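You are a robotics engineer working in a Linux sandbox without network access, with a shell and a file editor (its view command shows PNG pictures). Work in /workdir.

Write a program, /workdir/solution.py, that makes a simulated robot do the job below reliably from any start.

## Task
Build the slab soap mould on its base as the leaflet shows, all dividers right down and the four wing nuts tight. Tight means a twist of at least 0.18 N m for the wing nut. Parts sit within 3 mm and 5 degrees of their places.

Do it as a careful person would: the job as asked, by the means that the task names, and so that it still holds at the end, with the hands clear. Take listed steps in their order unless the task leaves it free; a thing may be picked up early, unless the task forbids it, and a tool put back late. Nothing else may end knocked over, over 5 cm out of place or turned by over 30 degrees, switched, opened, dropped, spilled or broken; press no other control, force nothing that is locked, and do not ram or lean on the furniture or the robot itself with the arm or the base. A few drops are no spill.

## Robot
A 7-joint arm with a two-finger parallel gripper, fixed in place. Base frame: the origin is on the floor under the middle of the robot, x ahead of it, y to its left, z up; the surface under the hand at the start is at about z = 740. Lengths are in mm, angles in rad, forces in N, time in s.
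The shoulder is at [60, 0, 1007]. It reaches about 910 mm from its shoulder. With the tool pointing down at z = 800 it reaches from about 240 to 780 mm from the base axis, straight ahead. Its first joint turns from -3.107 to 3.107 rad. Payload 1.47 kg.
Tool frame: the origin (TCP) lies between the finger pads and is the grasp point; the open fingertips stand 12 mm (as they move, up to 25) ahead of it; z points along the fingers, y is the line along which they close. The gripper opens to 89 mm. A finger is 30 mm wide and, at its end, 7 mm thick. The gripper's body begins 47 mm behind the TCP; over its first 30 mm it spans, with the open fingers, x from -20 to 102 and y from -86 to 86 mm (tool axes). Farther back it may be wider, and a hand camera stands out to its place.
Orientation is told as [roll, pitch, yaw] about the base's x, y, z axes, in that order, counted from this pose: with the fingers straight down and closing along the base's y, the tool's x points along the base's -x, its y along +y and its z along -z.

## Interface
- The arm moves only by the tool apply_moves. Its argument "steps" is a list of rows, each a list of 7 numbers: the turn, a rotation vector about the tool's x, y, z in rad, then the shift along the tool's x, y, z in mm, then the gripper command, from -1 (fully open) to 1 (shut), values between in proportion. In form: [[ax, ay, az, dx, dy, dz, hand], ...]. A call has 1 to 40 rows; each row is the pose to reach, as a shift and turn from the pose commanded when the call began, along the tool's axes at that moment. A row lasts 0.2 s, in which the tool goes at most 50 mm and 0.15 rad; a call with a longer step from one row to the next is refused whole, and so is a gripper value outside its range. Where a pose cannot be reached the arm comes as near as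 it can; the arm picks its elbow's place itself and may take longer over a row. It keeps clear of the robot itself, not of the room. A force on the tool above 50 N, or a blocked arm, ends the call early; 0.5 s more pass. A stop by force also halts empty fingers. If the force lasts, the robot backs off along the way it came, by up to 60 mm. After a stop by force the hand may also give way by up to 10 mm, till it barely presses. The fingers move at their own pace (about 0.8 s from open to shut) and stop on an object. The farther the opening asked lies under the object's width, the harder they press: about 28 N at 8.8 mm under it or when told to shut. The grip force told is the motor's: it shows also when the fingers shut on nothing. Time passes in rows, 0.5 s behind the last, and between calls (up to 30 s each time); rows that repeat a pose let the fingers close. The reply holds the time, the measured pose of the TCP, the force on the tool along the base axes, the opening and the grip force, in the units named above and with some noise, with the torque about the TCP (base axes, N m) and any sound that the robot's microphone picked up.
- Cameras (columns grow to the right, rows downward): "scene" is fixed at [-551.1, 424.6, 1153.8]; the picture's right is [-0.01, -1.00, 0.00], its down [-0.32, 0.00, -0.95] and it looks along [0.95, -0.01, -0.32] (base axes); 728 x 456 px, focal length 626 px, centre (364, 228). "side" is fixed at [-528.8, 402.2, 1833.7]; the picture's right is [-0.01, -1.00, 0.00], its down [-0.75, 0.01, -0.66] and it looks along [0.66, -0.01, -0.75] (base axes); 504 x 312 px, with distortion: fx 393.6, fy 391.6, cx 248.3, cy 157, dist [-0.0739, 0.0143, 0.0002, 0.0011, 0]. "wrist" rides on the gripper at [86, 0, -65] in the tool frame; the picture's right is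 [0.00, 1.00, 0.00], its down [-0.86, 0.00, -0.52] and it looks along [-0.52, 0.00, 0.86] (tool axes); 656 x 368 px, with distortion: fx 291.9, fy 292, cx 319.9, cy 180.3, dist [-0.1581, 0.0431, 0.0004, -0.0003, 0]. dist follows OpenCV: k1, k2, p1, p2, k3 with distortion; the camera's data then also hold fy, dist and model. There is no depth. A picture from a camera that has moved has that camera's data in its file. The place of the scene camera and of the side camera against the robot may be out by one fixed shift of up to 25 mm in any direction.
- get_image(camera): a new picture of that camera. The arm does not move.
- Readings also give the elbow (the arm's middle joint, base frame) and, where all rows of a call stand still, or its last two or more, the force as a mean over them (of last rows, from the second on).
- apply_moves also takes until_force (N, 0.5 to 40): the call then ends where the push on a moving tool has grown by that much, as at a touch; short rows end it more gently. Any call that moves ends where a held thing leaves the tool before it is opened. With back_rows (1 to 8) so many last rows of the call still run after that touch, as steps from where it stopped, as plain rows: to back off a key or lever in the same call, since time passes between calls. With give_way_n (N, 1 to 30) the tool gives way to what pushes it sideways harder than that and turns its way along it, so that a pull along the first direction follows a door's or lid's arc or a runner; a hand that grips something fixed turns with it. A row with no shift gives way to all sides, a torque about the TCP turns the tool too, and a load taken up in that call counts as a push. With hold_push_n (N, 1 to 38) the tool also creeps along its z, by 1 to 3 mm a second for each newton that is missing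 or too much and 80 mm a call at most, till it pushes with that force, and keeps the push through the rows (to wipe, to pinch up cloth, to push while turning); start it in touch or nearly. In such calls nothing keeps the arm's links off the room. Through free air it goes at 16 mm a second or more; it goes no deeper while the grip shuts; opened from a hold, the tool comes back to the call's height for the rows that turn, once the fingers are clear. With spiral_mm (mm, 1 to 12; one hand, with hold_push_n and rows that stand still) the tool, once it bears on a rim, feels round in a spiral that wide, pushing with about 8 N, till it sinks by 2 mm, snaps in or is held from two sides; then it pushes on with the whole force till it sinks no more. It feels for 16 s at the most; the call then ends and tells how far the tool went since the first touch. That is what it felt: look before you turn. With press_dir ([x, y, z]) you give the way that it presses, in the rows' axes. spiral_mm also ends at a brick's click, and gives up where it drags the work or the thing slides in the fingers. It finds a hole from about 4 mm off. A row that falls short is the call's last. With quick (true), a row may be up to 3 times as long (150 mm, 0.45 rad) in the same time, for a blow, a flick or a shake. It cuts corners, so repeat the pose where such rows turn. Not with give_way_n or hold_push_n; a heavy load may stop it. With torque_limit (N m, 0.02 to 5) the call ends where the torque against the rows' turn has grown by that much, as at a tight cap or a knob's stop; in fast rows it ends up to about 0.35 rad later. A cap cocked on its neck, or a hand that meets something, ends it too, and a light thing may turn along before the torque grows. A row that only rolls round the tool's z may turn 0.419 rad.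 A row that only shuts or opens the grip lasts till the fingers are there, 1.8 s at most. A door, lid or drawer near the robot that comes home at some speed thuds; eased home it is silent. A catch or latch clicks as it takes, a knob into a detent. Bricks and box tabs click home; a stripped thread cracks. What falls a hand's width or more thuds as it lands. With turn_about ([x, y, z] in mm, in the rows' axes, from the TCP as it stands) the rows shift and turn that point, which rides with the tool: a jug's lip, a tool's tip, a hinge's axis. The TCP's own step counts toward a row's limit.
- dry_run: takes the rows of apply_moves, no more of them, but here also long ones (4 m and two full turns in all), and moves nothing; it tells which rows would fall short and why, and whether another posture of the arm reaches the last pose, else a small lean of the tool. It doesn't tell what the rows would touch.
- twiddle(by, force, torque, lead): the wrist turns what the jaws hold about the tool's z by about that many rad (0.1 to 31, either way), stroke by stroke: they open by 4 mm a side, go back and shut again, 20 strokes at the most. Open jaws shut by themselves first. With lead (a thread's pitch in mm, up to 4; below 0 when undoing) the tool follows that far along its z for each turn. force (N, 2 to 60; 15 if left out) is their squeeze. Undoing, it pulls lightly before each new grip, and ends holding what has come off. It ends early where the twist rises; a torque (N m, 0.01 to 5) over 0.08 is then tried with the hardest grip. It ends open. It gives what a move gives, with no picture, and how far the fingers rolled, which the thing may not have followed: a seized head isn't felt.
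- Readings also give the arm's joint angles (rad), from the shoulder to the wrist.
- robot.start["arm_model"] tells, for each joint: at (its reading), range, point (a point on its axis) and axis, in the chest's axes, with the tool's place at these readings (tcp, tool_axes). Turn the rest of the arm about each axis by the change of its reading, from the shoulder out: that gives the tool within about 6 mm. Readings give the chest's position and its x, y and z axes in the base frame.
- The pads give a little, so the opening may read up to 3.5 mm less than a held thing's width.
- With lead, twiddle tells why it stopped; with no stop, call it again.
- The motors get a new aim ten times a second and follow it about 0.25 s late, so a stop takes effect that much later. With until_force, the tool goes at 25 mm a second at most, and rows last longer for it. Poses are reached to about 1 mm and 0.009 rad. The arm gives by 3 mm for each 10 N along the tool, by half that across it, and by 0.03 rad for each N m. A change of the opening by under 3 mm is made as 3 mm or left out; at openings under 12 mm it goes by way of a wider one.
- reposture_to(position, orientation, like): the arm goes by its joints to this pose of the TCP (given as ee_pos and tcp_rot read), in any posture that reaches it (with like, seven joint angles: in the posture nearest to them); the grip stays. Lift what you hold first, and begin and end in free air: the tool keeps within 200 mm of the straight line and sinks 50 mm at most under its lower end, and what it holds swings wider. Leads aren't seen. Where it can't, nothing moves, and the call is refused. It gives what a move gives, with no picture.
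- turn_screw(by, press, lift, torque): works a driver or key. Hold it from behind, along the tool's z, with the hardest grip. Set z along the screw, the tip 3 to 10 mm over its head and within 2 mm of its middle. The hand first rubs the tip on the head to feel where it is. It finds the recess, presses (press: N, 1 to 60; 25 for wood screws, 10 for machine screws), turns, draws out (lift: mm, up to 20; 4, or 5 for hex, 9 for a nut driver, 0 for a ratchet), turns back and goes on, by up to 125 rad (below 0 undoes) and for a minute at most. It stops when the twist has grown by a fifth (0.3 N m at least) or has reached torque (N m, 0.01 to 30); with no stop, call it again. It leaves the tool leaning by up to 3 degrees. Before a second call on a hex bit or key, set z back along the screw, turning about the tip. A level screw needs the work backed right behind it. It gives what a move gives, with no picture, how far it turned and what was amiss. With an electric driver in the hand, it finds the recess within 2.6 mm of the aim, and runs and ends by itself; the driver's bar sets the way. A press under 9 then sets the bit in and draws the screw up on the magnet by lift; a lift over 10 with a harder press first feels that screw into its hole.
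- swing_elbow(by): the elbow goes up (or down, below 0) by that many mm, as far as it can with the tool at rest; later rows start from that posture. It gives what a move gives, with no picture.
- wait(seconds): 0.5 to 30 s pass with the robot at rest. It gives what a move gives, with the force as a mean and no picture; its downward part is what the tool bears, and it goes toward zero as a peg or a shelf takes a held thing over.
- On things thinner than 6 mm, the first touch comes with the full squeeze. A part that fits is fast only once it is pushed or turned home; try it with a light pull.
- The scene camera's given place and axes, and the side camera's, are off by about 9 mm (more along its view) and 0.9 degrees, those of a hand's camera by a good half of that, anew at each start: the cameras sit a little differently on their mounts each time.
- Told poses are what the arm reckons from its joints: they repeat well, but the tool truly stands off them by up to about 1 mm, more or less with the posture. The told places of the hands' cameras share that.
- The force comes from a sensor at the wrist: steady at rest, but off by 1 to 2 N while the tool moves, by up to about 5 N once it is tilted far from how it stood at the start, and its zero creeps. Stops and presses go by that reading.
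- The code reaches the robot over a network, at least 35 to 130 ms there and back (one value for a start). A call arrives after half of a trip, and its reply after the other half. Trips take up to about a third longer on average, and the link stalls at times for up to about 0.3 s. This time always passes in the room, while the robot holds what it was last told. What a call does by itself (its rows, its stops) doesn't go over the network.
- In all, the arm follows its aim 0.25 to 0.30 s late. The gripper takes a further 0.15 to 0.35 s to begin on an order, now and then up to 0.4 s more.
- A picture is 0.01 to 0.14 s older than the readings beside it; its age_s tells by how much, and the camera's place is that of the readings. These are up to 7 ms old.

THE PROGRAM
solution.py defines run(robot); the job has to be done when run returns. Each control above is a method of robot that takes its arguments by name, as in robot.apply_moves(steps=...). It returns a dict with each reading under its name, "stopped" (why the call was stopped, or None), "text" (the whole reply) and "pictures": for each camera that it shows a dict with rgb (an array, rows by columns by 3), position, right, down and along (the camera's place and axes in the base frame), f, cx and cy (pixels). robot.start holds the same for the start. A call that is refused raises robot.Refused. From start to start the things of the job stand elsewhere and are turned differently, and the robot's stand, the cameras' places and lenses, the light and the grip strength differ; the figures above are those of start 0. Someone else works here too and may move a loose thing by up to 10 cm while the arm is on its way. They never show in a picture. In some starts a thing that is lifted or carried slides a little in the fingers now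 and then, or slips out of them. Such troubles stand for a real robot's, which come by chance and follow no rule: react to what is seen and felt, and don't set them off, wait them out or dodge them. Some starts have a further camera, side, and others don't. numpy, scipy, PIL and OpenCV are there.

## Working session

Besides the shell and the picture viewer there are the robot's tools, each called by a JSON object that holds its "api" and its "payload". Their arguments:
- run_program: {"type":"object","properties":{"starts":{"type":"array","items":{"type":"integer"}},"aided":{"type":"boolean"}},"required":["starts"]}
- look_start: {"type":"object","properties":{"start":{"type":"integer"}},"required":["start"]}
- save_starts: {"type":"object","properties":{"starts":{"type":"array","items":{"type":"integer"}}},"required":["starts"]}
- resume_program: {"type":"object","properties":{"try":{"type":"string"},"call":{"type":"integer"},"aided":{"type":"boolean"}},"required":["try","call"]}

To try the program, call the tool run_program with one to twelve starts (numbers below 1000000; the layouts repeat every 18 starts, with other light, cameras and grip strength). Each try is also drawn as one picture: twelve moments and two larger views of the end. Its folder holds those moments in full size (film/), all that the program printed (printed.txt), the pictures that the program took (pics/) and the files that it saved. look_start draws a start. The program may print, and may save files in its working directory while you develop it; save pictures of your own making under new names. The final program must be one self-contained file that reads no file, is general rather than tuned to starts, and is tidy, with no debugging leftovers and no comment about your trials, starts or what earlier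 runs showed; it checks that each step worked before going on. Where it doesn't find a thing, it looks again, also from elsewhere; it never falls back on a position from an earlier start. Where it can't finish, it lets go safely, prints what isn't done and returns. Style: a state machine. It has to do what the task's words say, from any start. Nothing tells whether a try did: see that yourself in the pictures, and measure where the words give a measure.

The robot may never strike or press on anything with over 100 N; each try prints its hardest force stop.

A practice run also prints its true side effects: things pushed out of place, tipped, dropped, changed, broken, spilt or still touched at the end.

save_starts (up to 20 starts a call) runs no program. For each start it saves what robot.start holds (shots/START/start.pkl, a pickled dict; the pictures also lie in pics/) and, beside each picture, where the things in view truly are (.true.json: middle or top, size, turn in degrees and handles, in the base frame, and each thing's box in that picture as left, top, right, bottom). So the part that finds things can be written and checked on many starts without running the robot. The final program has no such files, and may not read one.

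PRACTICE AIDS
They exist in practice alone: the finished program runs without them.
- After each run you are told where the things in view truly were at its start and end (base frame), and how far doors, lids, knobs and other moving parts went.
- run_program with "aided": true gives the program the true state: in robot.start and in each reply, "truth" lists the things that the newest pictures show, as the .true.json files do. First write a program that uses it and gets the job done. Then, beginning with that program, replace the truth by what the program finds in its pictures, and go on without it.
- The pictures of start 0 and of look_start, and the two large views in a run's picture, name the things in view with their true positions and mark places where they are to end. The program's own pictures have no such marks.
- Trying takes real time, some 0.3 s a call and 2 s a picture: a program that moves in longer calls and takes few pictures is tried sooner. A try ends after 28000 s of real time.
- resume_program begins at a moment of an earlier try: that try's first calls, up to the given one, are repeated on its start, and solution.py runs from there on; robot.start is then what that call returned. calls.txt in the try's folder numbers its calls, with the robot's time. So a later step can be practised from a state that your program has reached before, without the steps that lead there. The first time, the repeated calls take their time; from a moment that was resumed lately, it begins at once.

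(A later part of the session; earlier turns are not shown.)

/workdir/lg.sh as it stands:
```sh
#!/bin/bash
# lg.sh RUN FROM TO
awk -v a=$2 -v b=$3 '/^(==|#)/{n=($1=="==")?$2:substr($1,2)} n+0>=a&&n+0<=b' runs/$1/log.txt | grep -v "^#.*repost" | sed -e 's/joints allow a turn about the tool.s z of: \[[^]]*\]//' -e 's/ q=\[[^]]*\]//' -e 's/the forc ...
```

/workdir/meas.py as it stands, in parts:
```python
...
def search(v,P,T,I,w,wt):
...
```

```bash
cd /workdir && cat src/75_grasps.py; ls runs/048_start47 runs/048_start47/film
```

```text
# ---------------------------------------------------------------- planning grips and places

PITCHES = (0.0, 0.17, -0.17, 0.35, -0.35, 0.52, -0.52)
# Where the fingertips may take a part: places along it, and their height over its underside.
HOLDS = {SIDE: [(x, z) for z in (12, 22) for x in (0, 30, -30, 60, -60)],
         END: [(x, z) for z in (12, 24, 34) for x in (0, 25, -25, 50, -50, 68, -68)],
         LONG: [(0, 26), (0, 40), (44, 24), (-44, 24)],
         CROSS: [(0, 26), (0, 40)],
         BAR: [(x, 2.5) for x in (0, 25, -25, 50, -50)]}
SPARE_HOLDS = {SIDE: [(x, 35) for x in (0, 30, -30, 60, -60)],
               END: [],
               LONG: [(0, 52)] + [(x, z) for z in (26, 35) for x in (44, -44, 88, -88, 108, -108)],
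               CROSS: [(0, 52)] + [(x, z) for z in (24, 35) for x in (54, -54, 80, -80)],
               BAR: [(x, 7) for x in (0, 25, -25, 50, -50)]}
FLAT_HOLDS = {SIDE: (0, 40, -40, 80, -80), END: (0, 40, -40, 70, -70), BAR: (0, 40, -40, 70, -70),
              LONG: (44, -44, 88, -88, 108, -108), CROSS: (50, -50, 66, -66, 80, -80)}
PLAY = 11.0
# How high a part is lifted, and how high it arrives over the mouth of its seat or over the bench.
LIFT = 65.0
HOVER = 36.0
DESCENT = 45.0
# How much lower than it was taken a part may come to hang in the fingers.
SAG = 27.0
NUT_SPAN = NUT.size[0]
NUT_OPENING = NUT_SPAN + PLAY
# The last joint's angle at which the hand begins to turn a nut.
FIRST_ROLL = -1.7


class Grip:
    """The tool's pose in a part's frame, and the part's width between the pads.

    A grip that feels goes on down until the fingers touch what the part lies on. Where the
    fingers would not fit into the mould, the part is let go so many mm short of its seat.
    """

    def __init__(self, tips, width, feels=False, short=0.0):
        self.tool = tips @ FINGERS_DOWN @ pose(z=-tip_reach(width))
        self.width, self.hand = width, hand_boxes(width + PLAY)
        self.feels, self.short = feels, short

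    def pinched(self, tool):
        """The tool's pose nearest to the given one in which the pads lie flat on the part."""
        across = self.tool[:3, 1]
        flat = np.eye(3) - np.outer(across, across)
        ahead = unit(flat @ tool[:3, 2])
        origin = self.tool[:3, 3] + flat @ (tool[:3, 3] - self.tool[:3, 3])
        return np.vstack([np.c_[np.cross(across, ahead), across, ahead, origin], [0, 0, 0, 1]])


def drawn_back(tool, distance):
    """The tool's pose after backing off along its pads, as nearly upward as they allow."""
    across, ahead = tool[:3, 1], tool[:3, 2]
    return pose(*distance * unit(UP - across * across[2] - ahead * abs(across[2]))) @ tool


def leaning_grips(holds, pitches=PITCHES, shifts=(0,), frame=np.eye(4), feels=False):
    """Grips for holds (x, y, z, yaw, width), the upright ones first.

    A shift brings the hold nearer to the fingertips' lower corner.
    """
    rated = []
    for hold, pitch, shift, flip in itertools.product(holds, pitches, shifts, (0, math.pi)):
        x, y, z, yaw, width = hold
        if shift * pitch >= 0:
            lowest = 2.5 + (15 - abs(shift)) * abs(math.sin(pitch))
            tips = frame @ pose(x, y, max(z, lowest), yaw + flip, pitch) @ pose(-shift)
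            rated.append((abs(x) / 3 + 2 * abs(z - holds[0][2]) + 60 * abs(pitch),
                          Grip(tips, width, feels)))
    return [grip for _, grip in sorted(rated, key=lambda pair: pair[0])]


def face_grips(kind, holds):
    return [grip for grip in leaning_grips([(x, 0, z, 0, kind.size[1]) for x, z in holds])
            if grip.hand.at(grip.tool).gaps(kind.solid).min() > 2]


def tab_grips(kind):
    """Grips across a divider's tab, for a hand that leans out of the divider's plane."""
    leans_and_corners = [(0.0, -9, 50), (0.45, -6, 56), (0.8, -4, 58), (0.96, 0.2, 58),
                         (0.8, 0.2, 58), (1.2, 0.2, 60)]
    return [Grip(pose(yaw=side) @ pose(0, y, z, QUARTER, lean) @ pose(15, yaw=flip),
                 2 * kind.solid.halves[1, 0], y > 0, 25.0)
            for lean, y, z in leans_and_corners for side in (0, math.pi) for flip in (0, math.pi)]


def on_face(kind, side):
    """How a part rests on the bench when its +y (side 1) or its -y (side -1) looks up."""
    return pose(0, side * kind.solid.halves[0, 2], kind.size[1] / 2, roll=side * QUARTER)


def edge_grips(kind, places):
    """Grips across the height of a part that lies on one of its faces."""
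    width = 46 if kind in DIVIDERS else kind.size[2]
    holds = [(x, 0, z, 0, width) for z in {0, int(kind.size[1] / 8) * 4} for x in places]
    return [grip for side in (1, -1) for grip in leaning_grips(
        holds, PITCHES[:5], frame=inverse(on_face(kind, side)), feels=kind in DIVIDERS)]


GRIPS = {kind: face_grips(kind, holds) for kind, holds in HOLDS.items()}
GRIPS[NUT] = leaning_grips([(0, 0, 11, 0, 4)], [0.0])
# For parts that have fallen: grips to seat them, to shift them and to stand them up.
SPARE_GRIPS = {kind: GRIPS[kind] + face_grips(kind, SPARE_HOLDS[kind])
               + (tab_grips(kind) if kind in DIVIDERS else []) for kind in HANDLED}
SPARE_GRIPS[NUT] = GRIPS[NUT]
FLAT_GRIPS = {kind: edge_grips(kind, places) for kind, places in FLAT_HOLDS.items()}
RAISING_GRIPS = {kind: edge_grips(kind, (x, -x)) for kind, x in ((SIDE, 80), (END, 65), (BAR, 75))}


def shifting_grips(rest):
    """Grips that only shift a nut. They may stand askew to it, as the pads turn it into line."""
    grips = []
    for skew, off in ((0.0, 8), (0.3, 5), (-0.3, 5)):
        if rest is UPRIGHT:
            holds = [(0, 0, 4, skew, 16), (0, 0, 5, QUARTER + skew, NUT_SPAN)]
            grips += leaning_grips(holds, PITCHES, (-off, off))
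            grips += leaning_grips([(x, 0, 11, skew, 4) for x in (-23, 23)], PITCHES[:3])
        else:
            by_tips, by_ends = (0, -4.25, 3, QUARTER + skew, NUT_SPAN), (0, 0, 3, skew, 20)
            grips += leaning_grips([by_tips], PITCHES, (-off, off), inverse(rest), True)
            grips += leaning_grips([by_ends], PITCHES[:5], (0,), inverse(rest), True)
    return grips


def righting_grips(rest):
    """Grips on the wing tips of a fallen nut, in which it can be turned towards its foot.

    The hand leans towards the wings, and the fingers' lower corner stands beside their tips.
    """
    leans = [(0.175, 12), (0.35, 10), (0.52, 8)][:1 if rest is TIPPED else 3]
    corners = [pose(0, -4.25 - beside, 2.2, QUARTER, -lean) for lean, beside in leans]
    return [Grip(inverse(rest) @ corner @ pose(15), NUT_SPAN, True) for corner in corners]


# Let go like this, a nut falls on its foot.
NEARLY_UPRIGHT = pose(z=6, roll=0.384)
HANDLES = leaning_grips([(0, 0, 32, 0, SIDE.size[1])], [0.0])


def suits(grip, rest):
    """Whether the hand stays over the bench when it takes a part that rests so."""
    bench = Boxes.spanning((-500, 500, -500, 500, -500, 0))
    return grip.hand.at(rest @ grip.tool).gaps(bench).min() > 1


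class Transfer:
    """How a part gets to a goal: the grip, and the arm's postures over both ends."""

    def __init__(self, part, grip, over_part, goal, over_goal, seat=None, flip=None):
        self.part, self.grip, self.over_part = part, grip, over_part
        self.goal, self.over_goal, self.seat, self.flip = goal, over_goal, seat, flip
        self.origin, self.hold = part.frame, grip.tool


class Planner:
    """Finds grips and places that the arm can reach without touching anything."""

    def __init__(self, scene, part, sunk=0, keep_free=NOTHING):
        self.scene, self.part, self.keep_free = scene, part, keep_free
        self.obstacles = scene.obstacles(part, sunk)
        self.grips = (SPARE_GRIPS if part.is_astray else GRIPS)[part.kind]

    def run_from(self, tool, grip, end):
        """The posture at the end of a clear straight run of the tool, or None."""
        is_near = reach_to(tool @ pose(z=-247)) < 715 and tool[2, 2] < 0.1
        if not is_near or grip.hand.at(tool).gaps(self.obstacles).min() < 1:
            return None
        joints = best_posture(np.linspace(tool, end, 4), grip.hand, self.obstacles, 1.0)
        return None if joints is None else joints[-1]

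    def taking_from(self, frame, grip):
        return self.run_from(frame @ grip.tool, grip, drawn_back(frame @ grip.tool, LIFT))

    def lowering_to(self, frame, grip, height):
        return self.run_from(frame @ grip.tool, grip, lifted(frame @ grip.tool, height))

    def takings(self, grips):
        """Those of the grips that can take the part where it is, each with its posture."""
        part = self.part
        for grip in grips:
            if grip not in part.spurned:
                over_part = self.taking_from(part.frame, grip)
                if over_part is not None:
                    yield grip, over_part

    def seatings(self, grip):
        """(goal, posture, seat, flip) for the free seats that the grip allows."""
        scene, kind = self.scene, self.part.kind
        for seat in scene.free_seats(kind):
            target = scene.target(kind, seat)
            if kind is NUT:
                start = bearing_of(target[:3, 3]) - FIRST_ROLL - heading(target @ grip.tool)
                turns = [start] if self.can_screw(target @ pose(yaw=start) @ grip.tool) else []
            else:
                turns = [0.0] if kind in (SIDE, END) else [0.0, math.pi]
            for flip in (pose(yaw=turn) for turn in turns):
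                over_goal = self.lowering_to(lifted(target @ flip, grip.short), grip,
                                             scene.entry(kind) + HOVER - grip.short)
                if over_goal is not None:
                    yield target @ flip, over_goal, seat, flip

    def can_screw(self, tool):
        sweep = np.array([tool @ pose(yaw=roll) for roll in np.arange(-0.5, 4.1, 0.3)])
        hand = hand_boxes(NUT_OPENING)
        return reach_to(tool) < 685 and best_posture(sweep, hand, self.obstacles, 3.0) is not None

    def free_places(self, rest):
        """Poses on the free bench for the part, resting as given, the handiest first."""
        spots = [self.scene.bench @ pose(x, y)
                 for x in np.arange(-900, -90, 30.0) for y in np.arange(60, 400, 30.0)]
        spots.sort(key=lambda spot: abs(reach_to(spot) - 430) + apart(spot, self.part.frame) / 4)
        turns = np.radians(sorted(range(-150, 181, 30), key=abs))
        goals = [pose(*spot[:3, 3], heading(self.part.frame) + turn) @ rest
                 for spot in spots for turn in turns]
        rooms = self.scene.room_at(self.part.kind.solid, goals, [self.part], self.keep_free)
        return [goal for least, most in ((30, math.inf), (12, 30))
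                for goal, room in zip(goals, rooms) if least < room <= most]

    def edge_places(self):
        """Poses in which the part stands askew on the bench's front edge, one end over it."""
        goals = [self.scene.bench @ pose(x, 15, 0, flip + side * slant)
                 for x in np.arange(-900, -90, 25.0) for flip in (0, math.pi) for side in (-1, 1)
                 for slant in (0.28, 0.38, 0.52, 0.7, 1.0)]
        goals.sort(key=lambda goal: abs(reach_to(goal) - 500) + apart(goal, self.part.frame) / 4
                   + 100 * np.linalg.norm(spin_of(inverse(goal) @ self.part.frame)))
        others = self.scene.things([self.part])
        return [goal for goal in goals if self.part.kind.solid.at(goal).gaps(others).min() > 9]

    def direct(self):
        """The transfer of the part to a seat in one grip, or None."""
        if self.part.kind is NUT and rest_of(self.part) is not UPRIGHT:
            return None
        for grip, over_part in self.takings(self.grips):
            for seating in self.seatings(grip):
                return Transfer(self.part, grip, over_part, *seating)
        return None

    def asides(self, grips, goals, next_grip, falling=np.eye(4), tries=2):
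        """For the first few grips, transfers to a place where the next grip can take the part.

        Once let go there, it may move on by falling.
        """
        for grip, over_part in itertools.islice(self.takings(grips), tries):
            for goal in goals[:600]:
                over_goal = self.lowering_to(goal, grip, DESCENT)
                if over_goal is not None and all(self.taking_from(*taking) is not None for taking
                                                 in ((goal, grip), (goal @ falling, next_grip))):
                    yield Transfer(self.part, grip, over_part, goal, over_goal)
                    break

    def aside(self, *wishes):
        return first_of(self.asides(*wishes))

    def restings(self):
        """Rests on the bench near to the part's own, each with the grips to shift it in."""
        part, upward = self.part, self.part.frame[2, 1]
        if part.kind is NUT:
            return [(rest_of(part), shifting_grips(rest_of(part)))]
        rests = [(UPRIGHT, self.grips)] if abs(upward) < 0.85 else []
        if abs(upward) > 0.45:
            rests.append((on_face(part.kind, np.sign(upward)), FLAT_GRIPS[part.kind]))
        return [(rest, [grip for grip in grips if suits(grip, rest)]) for rest, grips in rests]

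    def shift(self):
        """The transfer of the part, resting as it does, to a handier place, or None."""
        return first_of(self.aside(grips, self.free_places(rest), grips[0])
                     for rest, grips in self.restings())

    def indirect(self):
        """The transfer that brings the part nearer to a state in which it can be seated."""
        return first_of(self.onward_from(*resting) for resting in self.restings())

    def onward_from(self, rest, shifting):
        kind = self.part.kind
        later_rest = rest if kind in DIVIDERS else UPRIGHT
        wanted = first_of(grip for grip in self.grips
                       if suits(grip, later_rest) and any(self.seatings(grip)))
        if wanted is None:
            return None
        transfer, grips = None, [wanted]
        if rest is not later_rest and kind is not NUT:
            grips = [grip for grip in RAISING_GRIPS[kind] if suits(grip, rest)]
            transfer = min(self.asides(grips, self.edge_places(), wanted, tries=8), default=None,
                           key=lambda way: route_length(way.over_part, way.over_goal))
        elif rest is LYING:
            grips = righting_grips(rest)
            transfer = self.aside(grips, self.free_places(NEARLY_UPRIGHT), wanted,
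                                  inverse(NEARLY_UPRIGHT))
        elif rest is TIPPED:
            grips, let_go = righting_grips(rest), lifted(LYING, 4)
            transfer = self.aside(grips, self.free_places(let_go), righting_grips(LYING)[0],
                                  inverse(let_go) @ LYING)
        return transfer or self.aside(shifting, self.free_places(rest), grips[0])

    def drag(self):
        """The transfer in which the shut fingers, bearing on the part, drag it into the open."""
        scene, part = self.scene, self.part
        ignored = [part] + [other for other in scene.loose if other.kind is NUT]
        rated = []
        for angle in heading(part.frame) + np.arange(12) * math.pi / 6:
            steps = np.arange(0, 200, 10)
            moves = [pose(step * math.cos(angle), step * math.sin(angle)) for step in steps]
            rooms = scene.room_at(part.solid, moves, ignored)
            count = np.argmin(np.r_[rooms > min(rooms[0], 2) - 2, False])
            rated += [(min(room, 25) - step / 30 - max(reach_to(move @ part.frame) - 600, 0) / 5,
                       move) for step, move, room in zip(steps, moves[:count], rooms) if step > 15]
        level = pose(*part.solid.frames[0, :3, 3], heading(part.frame))
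        holds = [(x, 0, part.kind.size[1] / 2 + 4 + x * part.frame[2, 0], yaw, 0)
                 for x in (0, 40, -40) for yaw in (0, QUARTER)]
        takings = list(self.takings(leaning_grips(holds, frame=inverse(part.frame) @ level)))
        for _, move in sorted(rated, key=lambda pair: -pair[0]):
            for grip, over_part in takings:
                tool = part.frame @ grip.tool
                if self.run_from(move @ tool, grip, tool) is not None:
                    return Transfer(part, grip, over_part, move @ part.frame, None)
        return None


def plan_transfer(scene, parts):
    """The best transfer for one of the parts, or None."""
    return first_of(way(Planner(scene, part, sunk)) for way, sunk, part
                 in itertools.product((Planner.direct, Planner.indirect), (0, 65), parts))


def plan_clearing(scene, parts):
    """The transfer that takes a fallen part off the mould, to its seat if it is due, or None."""
    space = Boxes.spanning((-158, 158, -106, 106, PLATE, 200)).at(scene.base.frame)
    strays = [part for part in scene.loose if part.is_astray and part.solid.gaps(space).min() < 0]
    return (plan_transfer(scene, [part for part in strays if part in parts])
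            or first_of(Planner(scene, part).shift() for part in strays)
            or plan_drag(scene, strays))


def plan_drag(scene, parts):
    """The transfer that drags one of the fallen parts to where it can be gripped, or None."""
    return first_of(Planner(scene, part, 65).drag() for part in parts if part.is_astray)


def useful_slide(scene, parts, across, ignored):
    """The shift of the mould, clear of all but the ignored parts, that lets parts be seated."""
    home = scene.base.frame

    def worth(slide):
        carry_along(scene.mould, slide @ home)
        planners = [Planner(scene, part) for part in parts]
        if parts[0].kind is NUT:
            count = len(list(planners[0].seatings(GRIPS[NUT][0])))
        else:
            count = any(planner.direct() for planner in planners)
        carry_along(scene.mould, home)
        return count

    best, most = None, worth(np.eye(4))
    enough = len(scene.free_seats(NUT)) if parts[0].kind is NUT else 1
    for sign in (-1, 1):
        slides = [pose(*(sign * step * across)) for step in range(10, 160, 10)]
        rooms = scene.room_at(solids(scene.mould), slides, scene.mould + ignored)
        free = slides[:np.argmin(np.r_[rooms, 0] > 8)]
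        for slide, further in zip(free, free[1:] + free[-1:]):
            if most < enough and (count := worth(slide)) > most:
                best, most = further, count
    return best


def plan_slide(scene, parts):
    """The transfer of the near side board that slides the mould to where a part can be seated.

    If a loose part is in the way of that, the transfer that clears it away.
    """
    handle = min(scene.guides(END), key=lambda side: reach_to(side.frame), default=None)
    taking = handle and first_of(Planner(scene, handle).takings(HANDLES))
    if not taking:
        return None
    slide = useful_slide(scene, parts, handle.frame[:3, 1], [])
    if slide is not None:
        return Transfer(handle, *taking, slide @ handle.frame, None)
    movable = [part for part in scene.loose if part.kind not in DIVIDERS]
    slide = useful_slide(scene, parts, handle.frame[:3, 1], movable)
    if slide is None:
        return None
    slid = solids(scene.mould).at(slide)
    return Planner(scene, min(movable, key=lambda part: part.solid.gaps(slid).min()),
                   keep_free=slid).shift()
runs/048_start47:
calls.txt
film
film.png
job0053_choose.pkl
job0064_carry.pkl
job0067_align.pkl
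job0078_choose.pkl
job0088_carry.pkl
job0090_align.pkl
job0101_choose.pkl
job0112_carry.pkl
job0115_align.pkl
job0126_choose.pkl
job0137_carry.pkl
job0140_align.pkl
job0151_choose.pkl
job0162_carry.pkl
job0165_align.pkl
job0183_choose.pkl
job0194_carry.pkl
job0197_align.pkl
job0214_choose.pkl
job0225_carry.pkl
job0228_align.pkl
job0246_choose.pkl
job0256_carry.pkl
job0259_align.pkl
job0276_choose.pkl
job0286_carry.pkl
job0290_align.pkl
job0308_choose.pkl
job0319_carry.pkl
job0323_align.pkl
job0340_choose.pkl
job0351_carry.pkl
job0353_align.pkl
job0382_choose.pkl
job0397_choose.pkl
job0403_recover.pkl
job0453_choose.pkl
job0463_carry.pkl
job0465_align.pkl
job0476_choose.pkl
job0482_choose.pkl
job0491_carry.pkl
job0493_align.pkl
job0555_choose.pkl
job0560_choose.pkl
job0569_carry.pkl
job0572_align.pkl
job0634_choose.pkl
job0648_choose.pkl
job0654_choose.pkl
job0664_carry.pkl
job0674_choose.pkl
job0684_carry.pkl
job0697_choose.pkl
job0707_carry.pkl
job0709_align.pkl
job0771_choose.pkl
job0776_choose.pkl
job0786_carry.pkl
job0794_choose.pkl
job0804_carry.pkl
job0809_recover.pkl
job0859_choose.pkl
job0867_recover.pkl
job0916_choose.pkl
job0921_recover.pkl
job0970_choose.pkl
job0971_recover.pkl
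job1017_choose.pkl
job1018_recover.pkl
job1065_choose.pkl
job1072_choose.pkl
job1082_recover.pkl
log.txt
pics
printed.txt
solution.py

runs/048_start47/film:
00_0s.png
01_40s.png
02_131s.png
03_209s.png
04_325s.png
05_505s.png
06_788s.png
07_974s.png
08_1200s.png
09_1479s.png
10_1665s.png
11_1851s.png
```

```bash
cd /workdir && ./lg.sh 048_start47 771 870 200; cat runs/048_start47/printed.txt | tail -20
```

```text
#771 n=5  t=1329 p=[527.9, 441.5, 929.8] r=[0.002, 0.0, -1.496] F=[-0.3, -0.4, 0.2] M=[0.06, -0.04, 0.0] w=49.5 0.1 
== 771 choose wing nut t=1329 real=1119
   PLAN wing nut [613. 115. 748.] yaw 75 tilt 90 | err [ 133.9   89.  -247.3] tilt 0 || w=39 tips=[-0. -0. 22.] dir=[-0.   -0.94  0.34] tilt 20->20 aside [-159.   85.    8.]
== 771 sight wing nut t=1329 real=1120
== 771 sight_nut wing nut t=1329 real=1120
   nut L [611.47 116.4 ] 76 0.86
== 776 choose wing nut t=1336 real=1123
   PLAN wing nut [611. 116. 748.] yaw 76 tilt 90 | err [ 136.7   89.  -243.8] tilt 0 || w=39 tips=[-0. -0. 22.] dir=[-0.   -0.94  0.34] tilt 20->20 aside [-159.   85.    8.]
== 776 approach wing nut t=1336 real=1125
   nut L [611.47 116.4 ] 76 0.69
== 781 grasp wing nut t=1345 real=1128
#782 n=2  t=1346 p=[615.7, 115.8, 808.3] r=[-0.002, -0.352, -0.243] F=[-0.4, -0.1, 0.2] M=[0.02, -0.04, 0.02] w=49.5 0.0 
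#783 n=8 {uf: 5} t=1348 p=[615.2, 115.6, 770.1] r=[-0.002, -0.352, -0.243] F=[-0.3, -0.3, 0.4] M=[0.05, -0.01, 0.03] w=49.5 0.0 
#784 n=8 {uf: 2} t=1350 p=[615.3, 115.7, 766.8] r=[0.0, -0.352, -0.243] F=[-0.3, -0.2, 0.8] M=[0.06, -0.06, 0.02] w=49.5 0.1  stopped in row 6: TOUCH
#785 n=2  t=1352 p=[615.3, 115.9, 768.0] r=[0.0, -0.354, -0.244] F=[-0.8, -0.6, 2.8] M=[0.06, -0.03, 0.04] w=38.7 27.6 
#786 n=6  t=1353 p=[615.4, 115.8, 832.3] r=[0.002, -0.347, -0.244] F=[0.2, -0.4, 0.5] M=[0.07, 0.06, 0.03] w=38.7 28.2 
== 786 carry wing nut t=1353 real=1131
== 787 set_down wing nut t=1355 real=1132
#788 n=8 {uf: 4} t=1357 p=[473.6, 137.9, 775.6] r=[0.002, -0.349, -0.243] F=[-0.3, -0.4, 0.2] M=[0.06, -0.03, 0.03] w=38.7 27.6 
#789 n=11 {uf: 3} t=1359 p=[474.1, 137.9, 768.0] r=[0.002, -0.349, -0.243] F=[-0.4, -0.1, 0.5] M=[0.03, -0.03, 0.02] w=38.7 27.9  stopped in row 8: TOUCH
#790 n=2  t=1361 p=[474.1, 137.8, 767.9] r=[0.002, -0.349, -0.243] F=[-0.3, -0.3, 0.2] M=[0.05, -0.03, 0.02] w=49.9 0.0 
#791 n=5  t=1362 p=[472.8, 137.7, 833.3] r=[0.002, -0.349, -0.243] F=[-0.3, -0.2, 0.2] M=[0.04, -0.03, 0.02] w=49.9 0.0 
== 791 sight wing nut t=1362 real=1134
== 791 sight_nut wing nut t=1362 real=1134
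   nut L [469.91 136.04] 76 0.82
== 794 choose wing nut t=1366 real=1136
   PLAN wing nut [470. 136. 748.] yaw 76 tilt 90 | err [ 150.6   89.  -102.5] tilt 0 || w=39 tips=[ 0. -3. 11.] dir=[ 0.   -0.98 -0.17] tilt 10->58 aside [-150.   90.    6.]
== 794 approach wing nut t=1366 real=1137
   nut L [469.91 136.04] 76 0.60
== 799 grasp wing nut t=1373 real=1139
#800 n=2  t=1374 p=[475.2, 135.2, 806.4] r=[0.0, -0.176, 2.896] F=[-0.4, -0.3, 0.4] M=[0.04, -0.07, 0.0] w=49.9 0.0 
#801 n=8 {uf: 5} t=1376 p=[475.6, 135.0, 768.5] r=[-0.002, -0.174, 2.896] F=[-0.2, -0.4, 0.5] M=[0.07, -0.05, -0.01] w=49.9 0.1 
#802 n=8 {uf: 2} t=1378 p=[475.8, 134.9, 765.3] r=[0.0, -0.174, 2.896] F=[-0.2, -0.2, 1.0] M=[0.03, -0.05, -0.01] w=49.9 0.0  stopped in row 6: TOUCH
#803 n=2  t=1380 p=[475.6, 135.0, 766.8] r=[0.0, -0.169, 2.894] F=[0.5, -0.5, 3.1] M=[0.06, -0.09, -0.03] w=38.1 28.1 
#804 n=6  t=1381 p=[475.5, 134.5, 829.8] r=[-0.002, -0.176, 2.893] F=[-0.6, -0.4, 0.1] M=[0.06, -0.09, -0.01] w=38.1 28.0 
== 804 carry wing nut t=1381 real=1142
Setback in carry: the arm was stopped on its way (the held thing left the tool; the commanded pose is now the measured one)
== 808 recover wing nut t=1387 real=1144
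TRUTH [('mould base', [368.0, 464.0, 791.0], -42.0, 0), ('side board', [308.0, 397.0, 787.0], -42.0, 0), ('end board', [453.0, 386.0, 787.0], 48.0, 0), ('clamp bar', [269.0, 553.0, 819.0], 138.0, 0), 
#811 n=2  t=1390 p=[470.3, 80.1, 819.9] r=[0.429, 0.789, 2.969] F=[-0.5, -0.3, 0.2] M=[0.06, -0.02, 0.08] w=10.8 0.0 
#812 n=13 {uf: 15} t=1396 p=[470.8, 80.9, 940.5] r=[0.429, 0.79, 2.969] F=[-0.4, -0.3, 0.2] M=[0.05, -0.01, 0.07] w=10.8 0.1 
== 812 survey wing nut t=1396 real=1147
#816 n=2  t=1404 p=[432.5, 123.5, 967.4] r=[-0.002, 0.539, -2.824] F=[-0.5, -0.1, 0.2] M=[0.01, -0.05, 0.0] w=88.9 0.1 
   FOUND [] {'side': 0, 'end ': 0, 'long': 0, 'cros': 0, 'clam': 0, 'wing': 0}
== 859 choose wing nut t=1457 real=1187
   PLAN wing nut [-28. 700. 748.] yaw 117 tilt 90 | err [-297.6   89.   113.1] tilt 0 || w=39 tips=[ 0. -5.  6.] dir=[ 0. -1. -0.] tilt 0->0 aside [-593.   53.    8.]
== 859 sight wing nut t=1457 real=1189
== 859 sight_nut wing nut t=1457 real=1189
#860 n=2  t=1479 p=[110.9, 765.8, 1069.3] r=[-0.002, 0.702, -0.787] F=[-0.1, -0.1, 0.1] M=[0.01, -0.01, -0.02] w=49.9 0.1 
   nut L [  2.8  710.28] -75 0.60
Setback in sight_nut: the wing nut is not where it was
== 866 recover wing nut t=1488 real=1198
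TRUTH [('mould base', [368.0, 464.0, 791.0], -42.0, 0), ('side board', [308.0, 397.0, 787.0], -42.0, 0), ('end board', [453.0, 386.0, 787.0], 48.0, 0), ('clamp bar', [269.0, 553.0, 819.0], 138.0, 0), 
#869 n=2  t=1491 p=[-20.3, 645.5, 800.0] r=[-0.002, 0.799, -1.447] F=[-0.3, -0.1, 0.3] M=[-0.02, -0.02, -0.02] w=49.9 0.0 
#870 n=15 {uf: 15} t=1497 p=[-21.0, 645.6, 940.0] r=[-0.002, 0.799, -1.447] F=[-0.2, 0.0, 0.1] M=[0.0, -0.01, -0.02] w=49.9 0.0 
== 870 survey wing nut t=1497 real=1201
```

View /workdir/runs/048_start47/film.png

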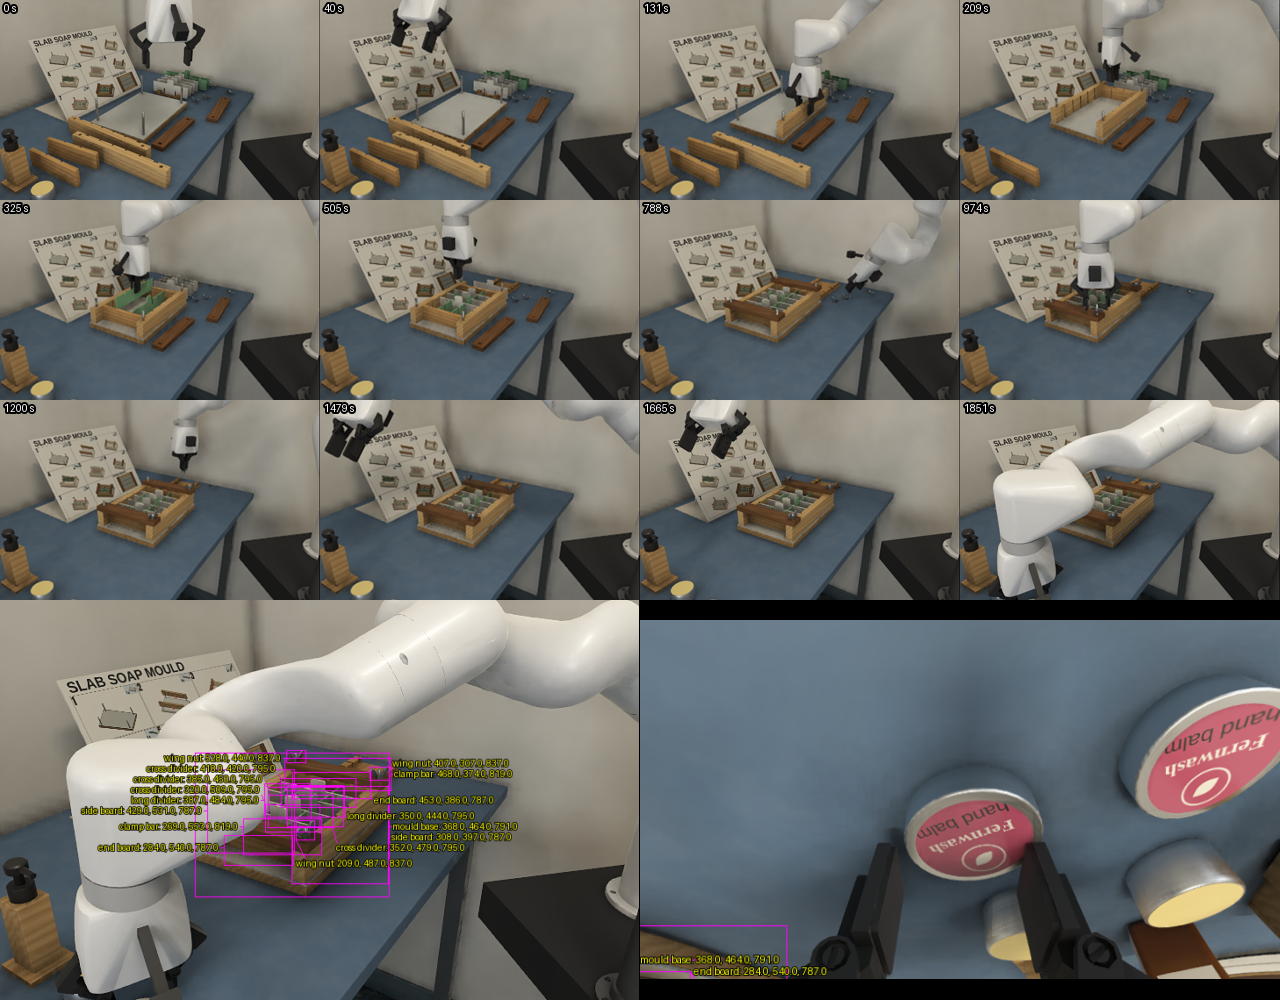

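```bash
cd /workdir && ./lg.sh 048_start52 895 990 200 | cut -c1-220
```

```text
#895 n=2  t=1548 p=[422.2, 220.0, 812.7] r=[-0.002, 0.541, -2.597] F=[0.6, 0.5, -0.3] M=[-0.02, 0.06, -0.01] w=50.5 0.0 
   nut L [458.02 240.7 ] -155 0.87
== 897 choose wing nut t=1549 real=1265
   PLAN wing nut [458. 241. 748.] yaw -155 tilt 90 | err [-0.1 -0.   0.3] tilt 90 || w=39 tips=[-0. -5. 22.] dir=[-0. -1.  0.] tilt 0->0 aside [-141.   57.    8.]
== 897 approach wing nut t=1549 real=1267
   nut L [458.02 240.7 ] -155 0.76
== 901 grasp wing nut t=1556 real=1270
#902 n=2  t=1557 p=[452.8, 251.8, 804.8] r=[0.0, -0.002, 2.002] F=[0.3, 0.5, -0.3] M=[-0.04, 0.06, -0.01] w=50.5 0.0 
#903 n=8 {uf: 5} t=1560 p=[453.0, 251.9, 766.6] r=[0.0, -0.002, 2.002] F=[0.5, 0.6, -0.2] M=[-0.04, 0.08, -0.01] w=50.5 0.1 
#904 n=8 {uf: 2} t=1561 p=[453.1, 252.0, 762.8] r=[0.0, -0.002, 2.002] F=[0.6, 0.7, -0.3] M=[-0.06, 0.1, 0.0] w=50.5 0.2  stopped in row 7: TOUCH
#905 n=2  t=1563 p=[453.7, 252.2, 764.2] r=[0.0, 0.0, 2.002] F=[-0.5, 0.3, 4.1] M=[-0.13, 0.15, -0.01] w=38.8 27.8 
#906 n=6  t=1565 p=[453.3, 252.0, 828.0] r=[-0.002, 0.0, 2.002] F=[0.7, 0.9, -0.4] M=[-0.1, 0.12, -0.01] w=38.8 27.4 
== 906 carry wing nut t=1565 real=1272
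== 907 set_down wing nut t=1566 real=1273
#908 n=8 {uf: 4} t=1568 p=[440.9, 195.7, 771.7] r=[-0.002, 0.0, 2.002] F=[0.5, 0.7, -0.5] M=[-0.06, 0.09, 0.0] w=38.8 28.0 
#909 n=11 {uf: 3} t=1571 p=[441.3, 195.6, 764.4] r=[-0.002, 0.0, 2.002] F=[0.4, 0.4, 0.3] M=[-0.04, 0.07, 0.0] w=38.8 27.9  stopped in row 8: TOUCH
#910 n=2  t=1572 p=[441.3, 195.6, 764.4] r=[-0.002, 0.0, 2.002] F=[0.4, 0.8, -0.4] M=[-0.09, 0.08, 0.0] w=49.5 0.1 
#911 n=5  t=1574 p=[441.5, 195.8, 829.7] r=[-0.002, 0.0, 2.002] F=[0.7, 0.9, -0.4] M=[-0.09, 0.1, -0.01] w=49.5 0.1 
== 911 sight wing nut t=1574 real=1276
== 911 sight_nut wing nut t=1574 real=1276
   nut L [444.61 183.34] -155 0.82
== 916 choose wing nut t=1580 real=1278
   PLAN wing nut [445. 183. 748.] yaw -155 tilt 90 | err [ 0.7 -1.  -0. ] tilt 90 || w=39 tips=[ 0. -3. 11.] dir=[ 0.   -0.98 -0.17] tilt 10->58 aside [-150.   60.    6.]
== 916 approach wing nut t=1580 real=1279
   nut L [444.61 183.34] -155 0.62
== 921 grasp wing nut t=1586 real=1282
#922 n=2  t=1588 p=[442.0, 188.5, 806.3] r=[0.0, -0.174, -1.126] F=[0.5, 0.5, -0.3] M=[-0.05, 0.09, -0.02] w=49.5 0.1 
#923 n=8 {uf: 5} t=1590 p=[442.2, 188.0, 768.1] r=[0.0, -0.174, -1.124] F=[0.4, 0.7, -0.2] M=[-0.07, 0.08, -0.04] w=49.5 0.0 
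#924 n=7 {uf: 2} t=1591 p=[442.2, 188.5, 765.0] r=[0.0, -0.174, -1.124] F=[0.4, 0.4, -0.2] M=[-0.05, 0.1, -0.02] w=49.5 0.2  stopped in row 5: TOUCH
#925 n=2  t=1593 p=[442.6, 188.5, 766.5] r=[0.0, -0.174, -1.124] F=[-0.5, 0.3, 2.4] M=[-0.09, 0.1, -0.03] w=38.5 28.2 
#926 n=6  t=1595 p=[441.7, 187.9, 830.5] r=[0.0, -0.174, -1.124] F=[0.7, 0.5, -0.5] M=[-0.03, 0.12, -0.03] w=38.5 27.5 
== 926 carry wing nut t=1595 real=1284
Setback in carry: the arm was stopped on its way (the held thing left the tool; the commanded pose is now the measured one)
== 930 recover wing nut t=1601 real=1287
TRUTH [('mould base', [326.0, 475.0, 791.0], -42.0, 0), ('side board', [387.0, 542.0, 787.0], 138.0, 0), ('end board', [242.0, 551.0, 787.0], -132.0, 0), ('clamp bar', [227.0, 565.0, 820.0], 138.0, 0)
#933 n=2  t=1604 p=[403.7, 215.1, 814.5] r=[-0.143, 0.883, -1.939] F=[0.5, 0.4, -0.4] M=[0.03, 0.04, 0.03] w=10.8 0.1 
#934 n=13 {uf: 15} t=1609 p=[403.9, 214.6, 939.9] r=[-0.143, 0.882, -1.937] F=[0.7, 0.4, -0.6] M=[0.07, 0.06, 0.06] w=10.8 0.1 
== 934 survey wing nut t=1609 real=1290
#937 n=2  t=1615 p=[409.0, 166.0, 967.1] r=[-0.002, 0.54, -2.695] F=[0.7, 0.5, -0.4] M=[-0.01, 0.08, -0.03] w=88.8 0.0 
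   FOUND [] {'side': 0, 'end ': 0, 'long': 0, 'cros': 0, 'clam': 0, 'wing': -1}
== 984 choose wing nut t=1667 real=1342
   PLAN wing nut [589. 154. 748.] yaw 51 tilt 90 | err [ 0.4  0.  -0.9] tilt 90 || w=39 tips=[-0. -0. 22.] dir=[-0.   -0.94  0.34] tilt 20->20 aside [-160.   59.    8.]
== 984 sight wing nut t=1667 real=1343
== 984 sight_nut wing nut t=1667 real=1343
#985 n=2  t=1689 p=[94.8, 762.4, 1069.1] r=[0.0, 0.697, -0.783] F=[0.9, 0.5, -0.5] M=[0.01, 0.16, 0.09] w=50.0 0.0 
   nut L [589.33 154.27] 51 0.85
== 989 choose wing nut t=1695 real=1352
   PLAN wing nut [589. 154. 748.] yaw 51 tilt 90 | err [ 0.4  0.  -0.7] tilt 90 || w=39 tips=[-0. -0. 22.] dir=[-0.   -0.94  0.34] tilt 20->20 aside [-160.   59.    8.]
== 989 approach wing nut t=1695 real=1354
```

View /workdir/runs/048_start52/film.png

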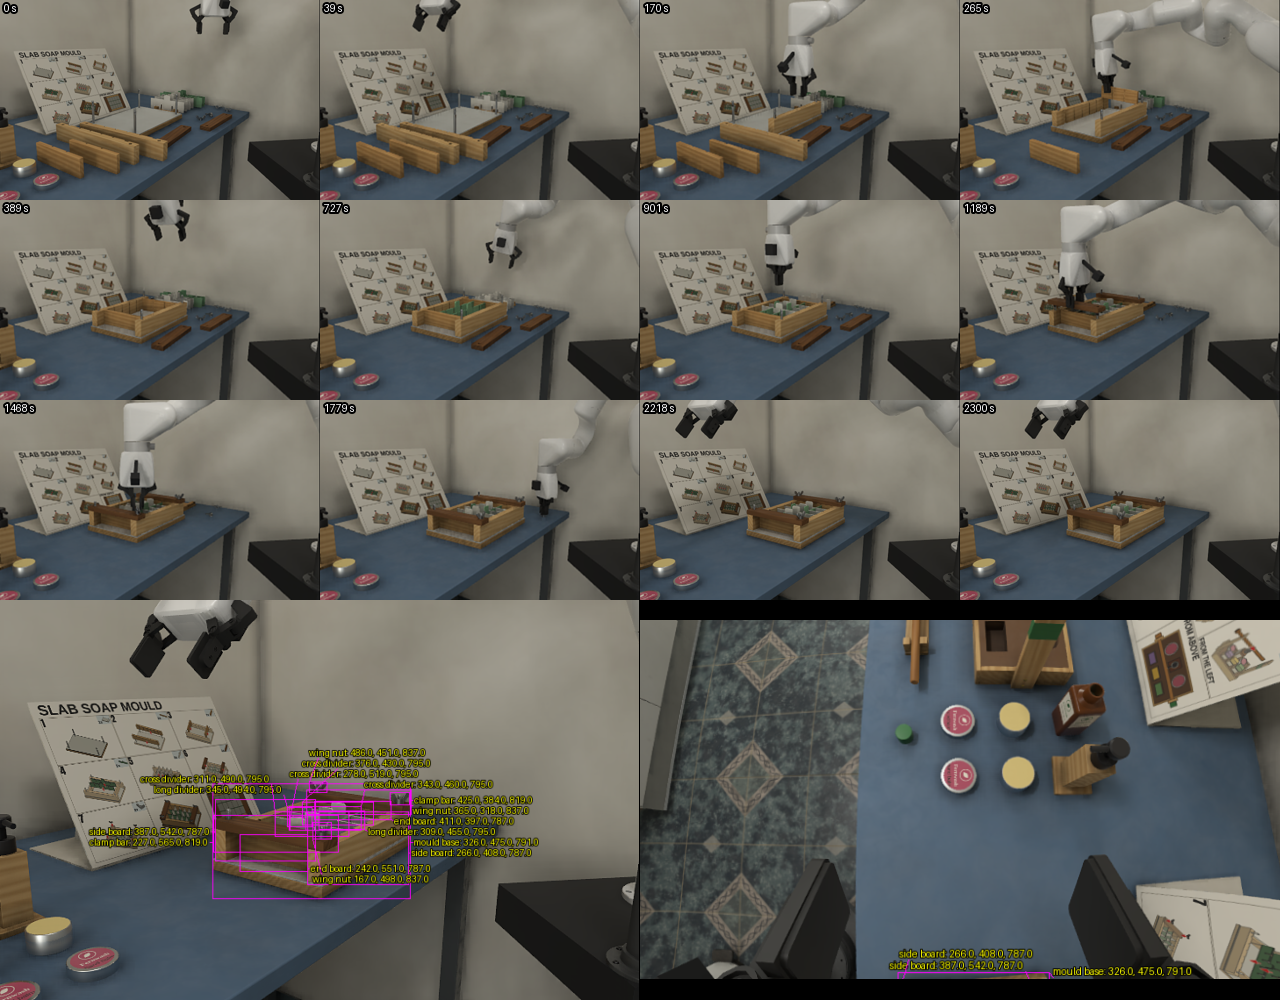

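```bash
cd /workdir && ls runs/048_start52/pics | awk -F_ '$1>=935 && $1<=985' | grep png | tr '\n' ' '; cat mont.py | head -30; grep -n "TRUTH" runs/048_start52/log.txt | tail -3 | cut -c1-900
```

```text
938_wrist.png 942_wrist.png 948_wrist.png 956_wrist.png 960_wrist.png 975_wrist.png 980_wrist.png import sys,cv2,numpy as np
def mont(ims,cols,out,scale=1):
    ims=[cv2.resize(i,None,fx=scale,fy=scale,interpolation=cv2.INTER_CUBIC) if scale!=1 else i for i in ims]
    h=max(i.shape[0] for i in ims);w=max(i.shape[1] for i in ims)
    ims=[cv2.copyMakeBorder(i,0,h-i.shape[0],0,w-i.shape[1],0) for i in ims]
    while len(ims)%cols: ims.append(np.zeros_like(ims[0]))
    cv2.imwrite(out,np.vstack([np.hstack(ims[i:i+cols]) for i in range(0,len(ims),cols)]))
if __name__=='__main__':
    cols=int(sys.argv[1]);sc=float(sys.argv[2]);ims=[]
    for f in sys.argv[3:]:
        im=cv2.imread(f); cv2.putText(im,f.split('/')[-1][:-4],(3,14),0,.45,(0,0,255),1); ims.append(im)
    mont(ims,cols,'/workdir/v/m.jpg',sc)
1279:TRUTH [('mould base', [326.0, 475.0, 791.0], -42.0, 0), ('side board', [387.0, 542.0, 787.0], 138.0, 0), ('end board', [242.0, 551.0, 787.0], -132.0, 0), ('clamp bar', [227.0, 565.0, 819.0], 138.0, 0), ('side board', [266.0, 408.0, 787.0], -42.0, 0), ('end board', [411.0, 397.0, 787.0], 48.0, 0), ('clamp bar', [425.0, 384.0, 819.0], 138.0, 0), ('long divider', [345.0, 494.0, 795.0], 138.0, 0), ('long divider', [309.0, 455.0, 795.0], 138.0, 0), ('cross divider', [343.0, 460.0, 795.0], -132.0, 0), ('cross divider', [311.0, 490.0, 795.0], -132.0, 0), ('cross divider', [278.0, 519.0, 795.0], -132.0, 0), ('cross divider', [376.0, 430.0, 795.0], -132.0, 0), ('wing nut', [167.0, 498.0, 837.0], -48.0, 0), ('wing nut', [365.0, 318.0, 837.0], -76.0, 0), ('wing nut', [486.0, 451.0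, 837.0], -73.0, 0)]
1307:TRUTH [('mould base', [326.0, 475.0, 791.0], -42.0, 0), ('side board', [387.0, 542.0, 787.0], 138.0, 0), ('end board', [242.0, 551.0, 787.0], -132.0, 0), ('clamp bar', [227.0, 565.0, 819.0], 138.0, 0), ('side board', [266.0, 408.0, 787.0], -42.0, 0), ('end board', [411.0, 397.0, 787.0], 48.0, 0), ('clamp bar', [425.0, 384.0, 819.0], 138.0, 0), ('long divider', [345.0, 494.0, 795.0], 138.0, 0), ('long divider', [309.0, 455.0, 795.0], 138.0, 0), ('cross divider', [343.0, 460.0, 795.0], -132.0, 0), ('cross divider', [311.0, 490.0, 795.0], -132.0, 0), ('cross divider', [278.0, 519.0, 795.0], -132.0, 0), ('cross divider', [376.0, 430.0, 795.0], -132.0, 0), ('wing nut', [167.0, 498.0, 837.0], -48.0, 0), ('wing nut', [365.0, 318.0, 837.0], -76.0, 0), ('wing nut', [486.0, 451.0, 837.0], -73.0, 0)]
1334:TRUTH [('mould base', [326.0, 475.0, 791.0], -42.0, 0), ('side board', [387.0, 542.0, 787.0], 138.0, 0), ('end board', [242.0, 551.0, 787.0], -132.0, 0), ('clamp bar', [227.0, 565.0, 819.0], 138.0, 0), ('side board', [266.0, 408.0, 787.0], -42.0, 0), ('end board', [411.0, 397.0, 787.0], 48.0, 0), ('clamp bar', [425.0, 384.0, 819.0], 138.0, 0), ('long divider', [345.0, 494.0, 795.0], 138.0, 0), ('long divider', [309.0, 455.0, 795.0], 138.0, 0), ('cross divider', [343.0, 460.0, 795.0], -132.0, 0), ('cross divider', [311.0, 490.0, 795.0], -132.0, 0), ('cross divider', [278.0, 519.0, 795.0], -132.0, 0), ('cross divider', [376.0, 430.0, 795.0], -132.0, 0), ('wing nut', [167.0, 498.0, 837.0], -48.0, 0), ('wing nut', [365.0, 318.0, 837.0], -76.0, 0), ('wing nut', [486.0, 451.0, 837.0], -73.0, 0)]
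```

```bash
cd /workdir && python3 mont.py 2 1 runs/048_start52/pics/{938,942,948,956}_wrist.png; sed -n '/== 930/,$p' runs/048_start52/log.txt | grep -n "TRUTH" | head -1 | cut -c400-1000; grep "TRUTH" runs/048_start52/log.txt | sed 's/.*cross divider[^)]*)//' | cut -c1-300
```

```text
('long divider', [309.0, 455.0, 795.0], 138.0, 0), ('cross divider', [343.0, 460.0, 795.0], -132.0, 0), ('cross divider', [311.0, 490.0, 795.0], -132.0, 0), ('cross divider', [278.0, 519.0, 795.0], -132.0, 0), ('cross divider', [376.0, 431.0, 795.0], -132.0, 0), ('wing nut', [347.0, -20.0, 199.0], 111.0, 97), ('wing nut', [167.0, 498.0, 837.0], -48.0, 0), ('wing nut', [365.0, 318.0, 837.0], -76.0, 0)]
, ('wing nut', [458.0, 241.0, 748.0], -156.0, 90), ('wing nut', [529.0, 133.0, 750.0], 41.0, 0), ('wing nut', [412.0, 294.0, 750.0], 87.0, 0)]
, ('wing nut', [458.0, 241.0, 748.0], -156.0, 90), ('wing nut', [529.0, 133.0, 750.0], 41.0, 0), ('wing nut', [412.0, 294.0, 750.0], 87.0, 0)]
, ('wing nut', [458.0, 241.0, 748.0], -156.0, 90), ('wing nut', [529.0, 133.0, 750.0], 41.0, 0), ('wing nut', [412.0, 294.0, 750.0], 87.0, 0)]
, ('wing nut', [347.0, -20.0, 199.0], 111.0, 97), ('wing nut', [167.0, 498.0, 837.0], -48.0, 0), ('wing nut', [365.0, 318.0, 837.0], -76.0, 0)]
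, ('wing nut', [167.0, 498.0, 837.0], -48.0, 0), ('wing nut', [365.0, 318.0, 837.0], -76.0, 0), ('wing nut', [486.0, 451.0, 837.0], -73.0, 0)]
, ('wing nut', [167.0, 498.0, 837.0], -48.0, 0), ('wing nut', [365.0, 318.0, 837.0], -76.0, 0), ('wing nut', [486.0, 451.0, 837.0], -73.0, 0)]
, ('wing nut', [167.0, 498.0, 837.0], -48.0, 0), ('wing nut', [365.0, 318.0, 837.0], -76.0, 0), ('wing nut', [486.0, 451.0, 837.0], -73.0, 0)]
, ('wing nut', [167.0, 498.0, 837.0], -48.0, 0), ('wing nut', [365.0, 318.0, 837.0], -76.0, 0), ('wing nut', [486.0, 451.0, 837.0], -73.0, 0)]
, ('wing nut', [167.0, 498.0, 837.0], -48.0, 0), ('wing nut', [365.0, 318.0, 837.0], -76.0, 0), ('wing nut', [486.0, 451.0, 837.0], -73.0, 0)]
, ('wing nut', [167.0, 498.0, 837.0], -48.0, 0), ('wing nut', [365.0, 318.0, 837.0], -76.0, 0), ('wing nut', [486.0, 451.0, 837.0], -73.0, 0)]
```

View /workdir/v/m.jpg

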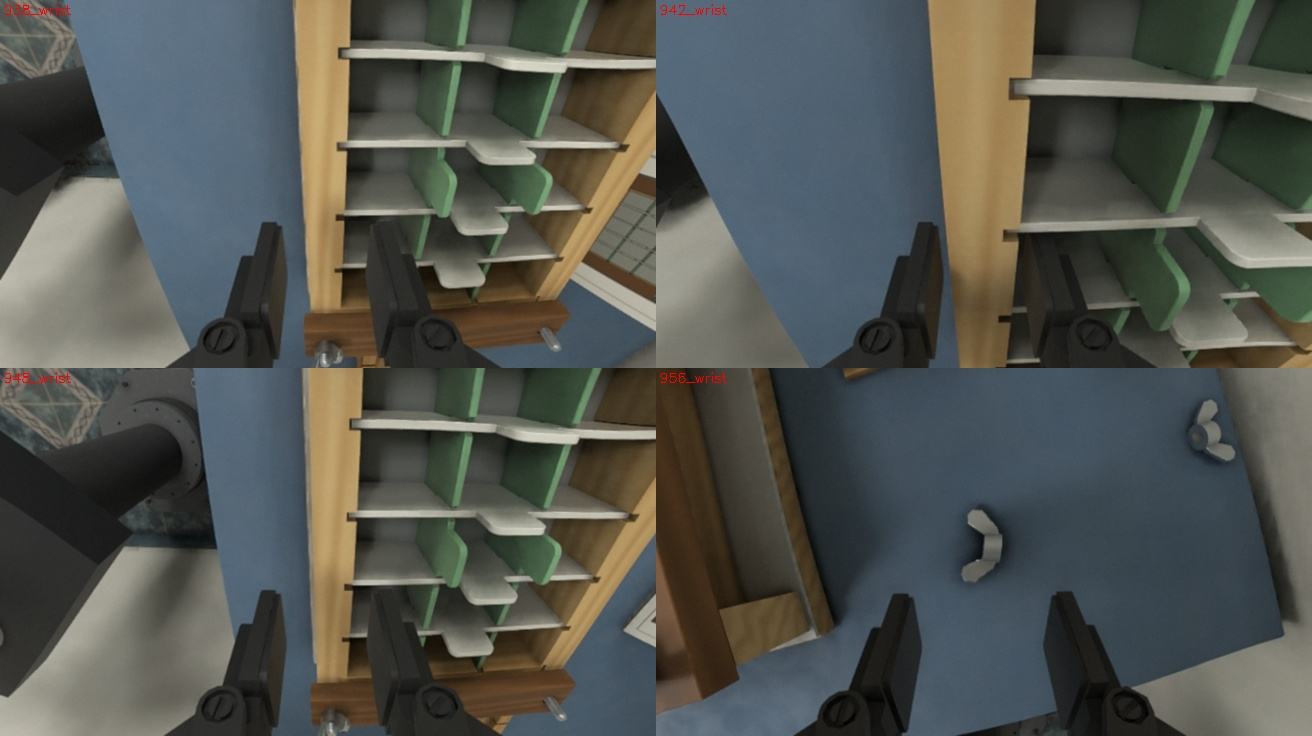

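```bash
cd /workdir && cat > q54.py <<'E'
import glob,re,collections
st=collections.defaultdict(lambda:[0,0,[]])
for f in sorted(glob.glob('runs/0[2-9]*_start*/log.txt')):
    run=f.split('/')[1]
    plan=None;cur=None
    for l in open(f):
        if l.startswith('   PLAN'):
            plan=l if 'wing nut' in l else None
        if plan and re.match(r'== \d+ carry wing',l):
            m=re.search(r'tilt (\d+) \|.*w=(\d+) tips=\[([^\]]*)\].*tilt (\d+)->(\d+) (\w+)',plan)
            if not m: continue
            key=(m[1][:1],m[2],m[4]!=m[5],m[6]); 
            if m[4]!=m[5]: key+= (m[4],m[5])
            st[key][0]+=1;cur=key;call=l.split()[1]
        if cur and ('Setback in carry' in l):
            st[cur][1]+=1;st[cur][2].append(run+':'+call);cur=None
        if cur and re.match(r'== \d+ (choose)',l): cur=None
        if plan and 'Setback in grasp' in l:
            print(run,l.strip())
for k,v in sorted(st.items()): print(k,v)
E
python3 q54.py
```

```text
041_start24 Setback in grasp: the wing nut has left the fingers
048_start47 Setback in grasp: the fingers met something by the wing nut
('0', '16', False, 'aside') [3, 0, []]
('0', '39', False, 'aside') [7, 0, []]
('1', '39', True, 'aside', '10', '21') [4, 0, []]
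('9', '20', False, 'aside') [4, 0, []]
('9', '39', False, 'aside') [16, 0, []]
('9', '39', True, 'aside', '10', '58') [75, 4, ['041_start35:755', '048_start43:878', '048_start47:804', '048_start52:926']]
('9', '39', True, 'aside', '20', '48') [8, 0, []]
('9', '39', True, 'aside', '30', '38') [4, 0, []]
```

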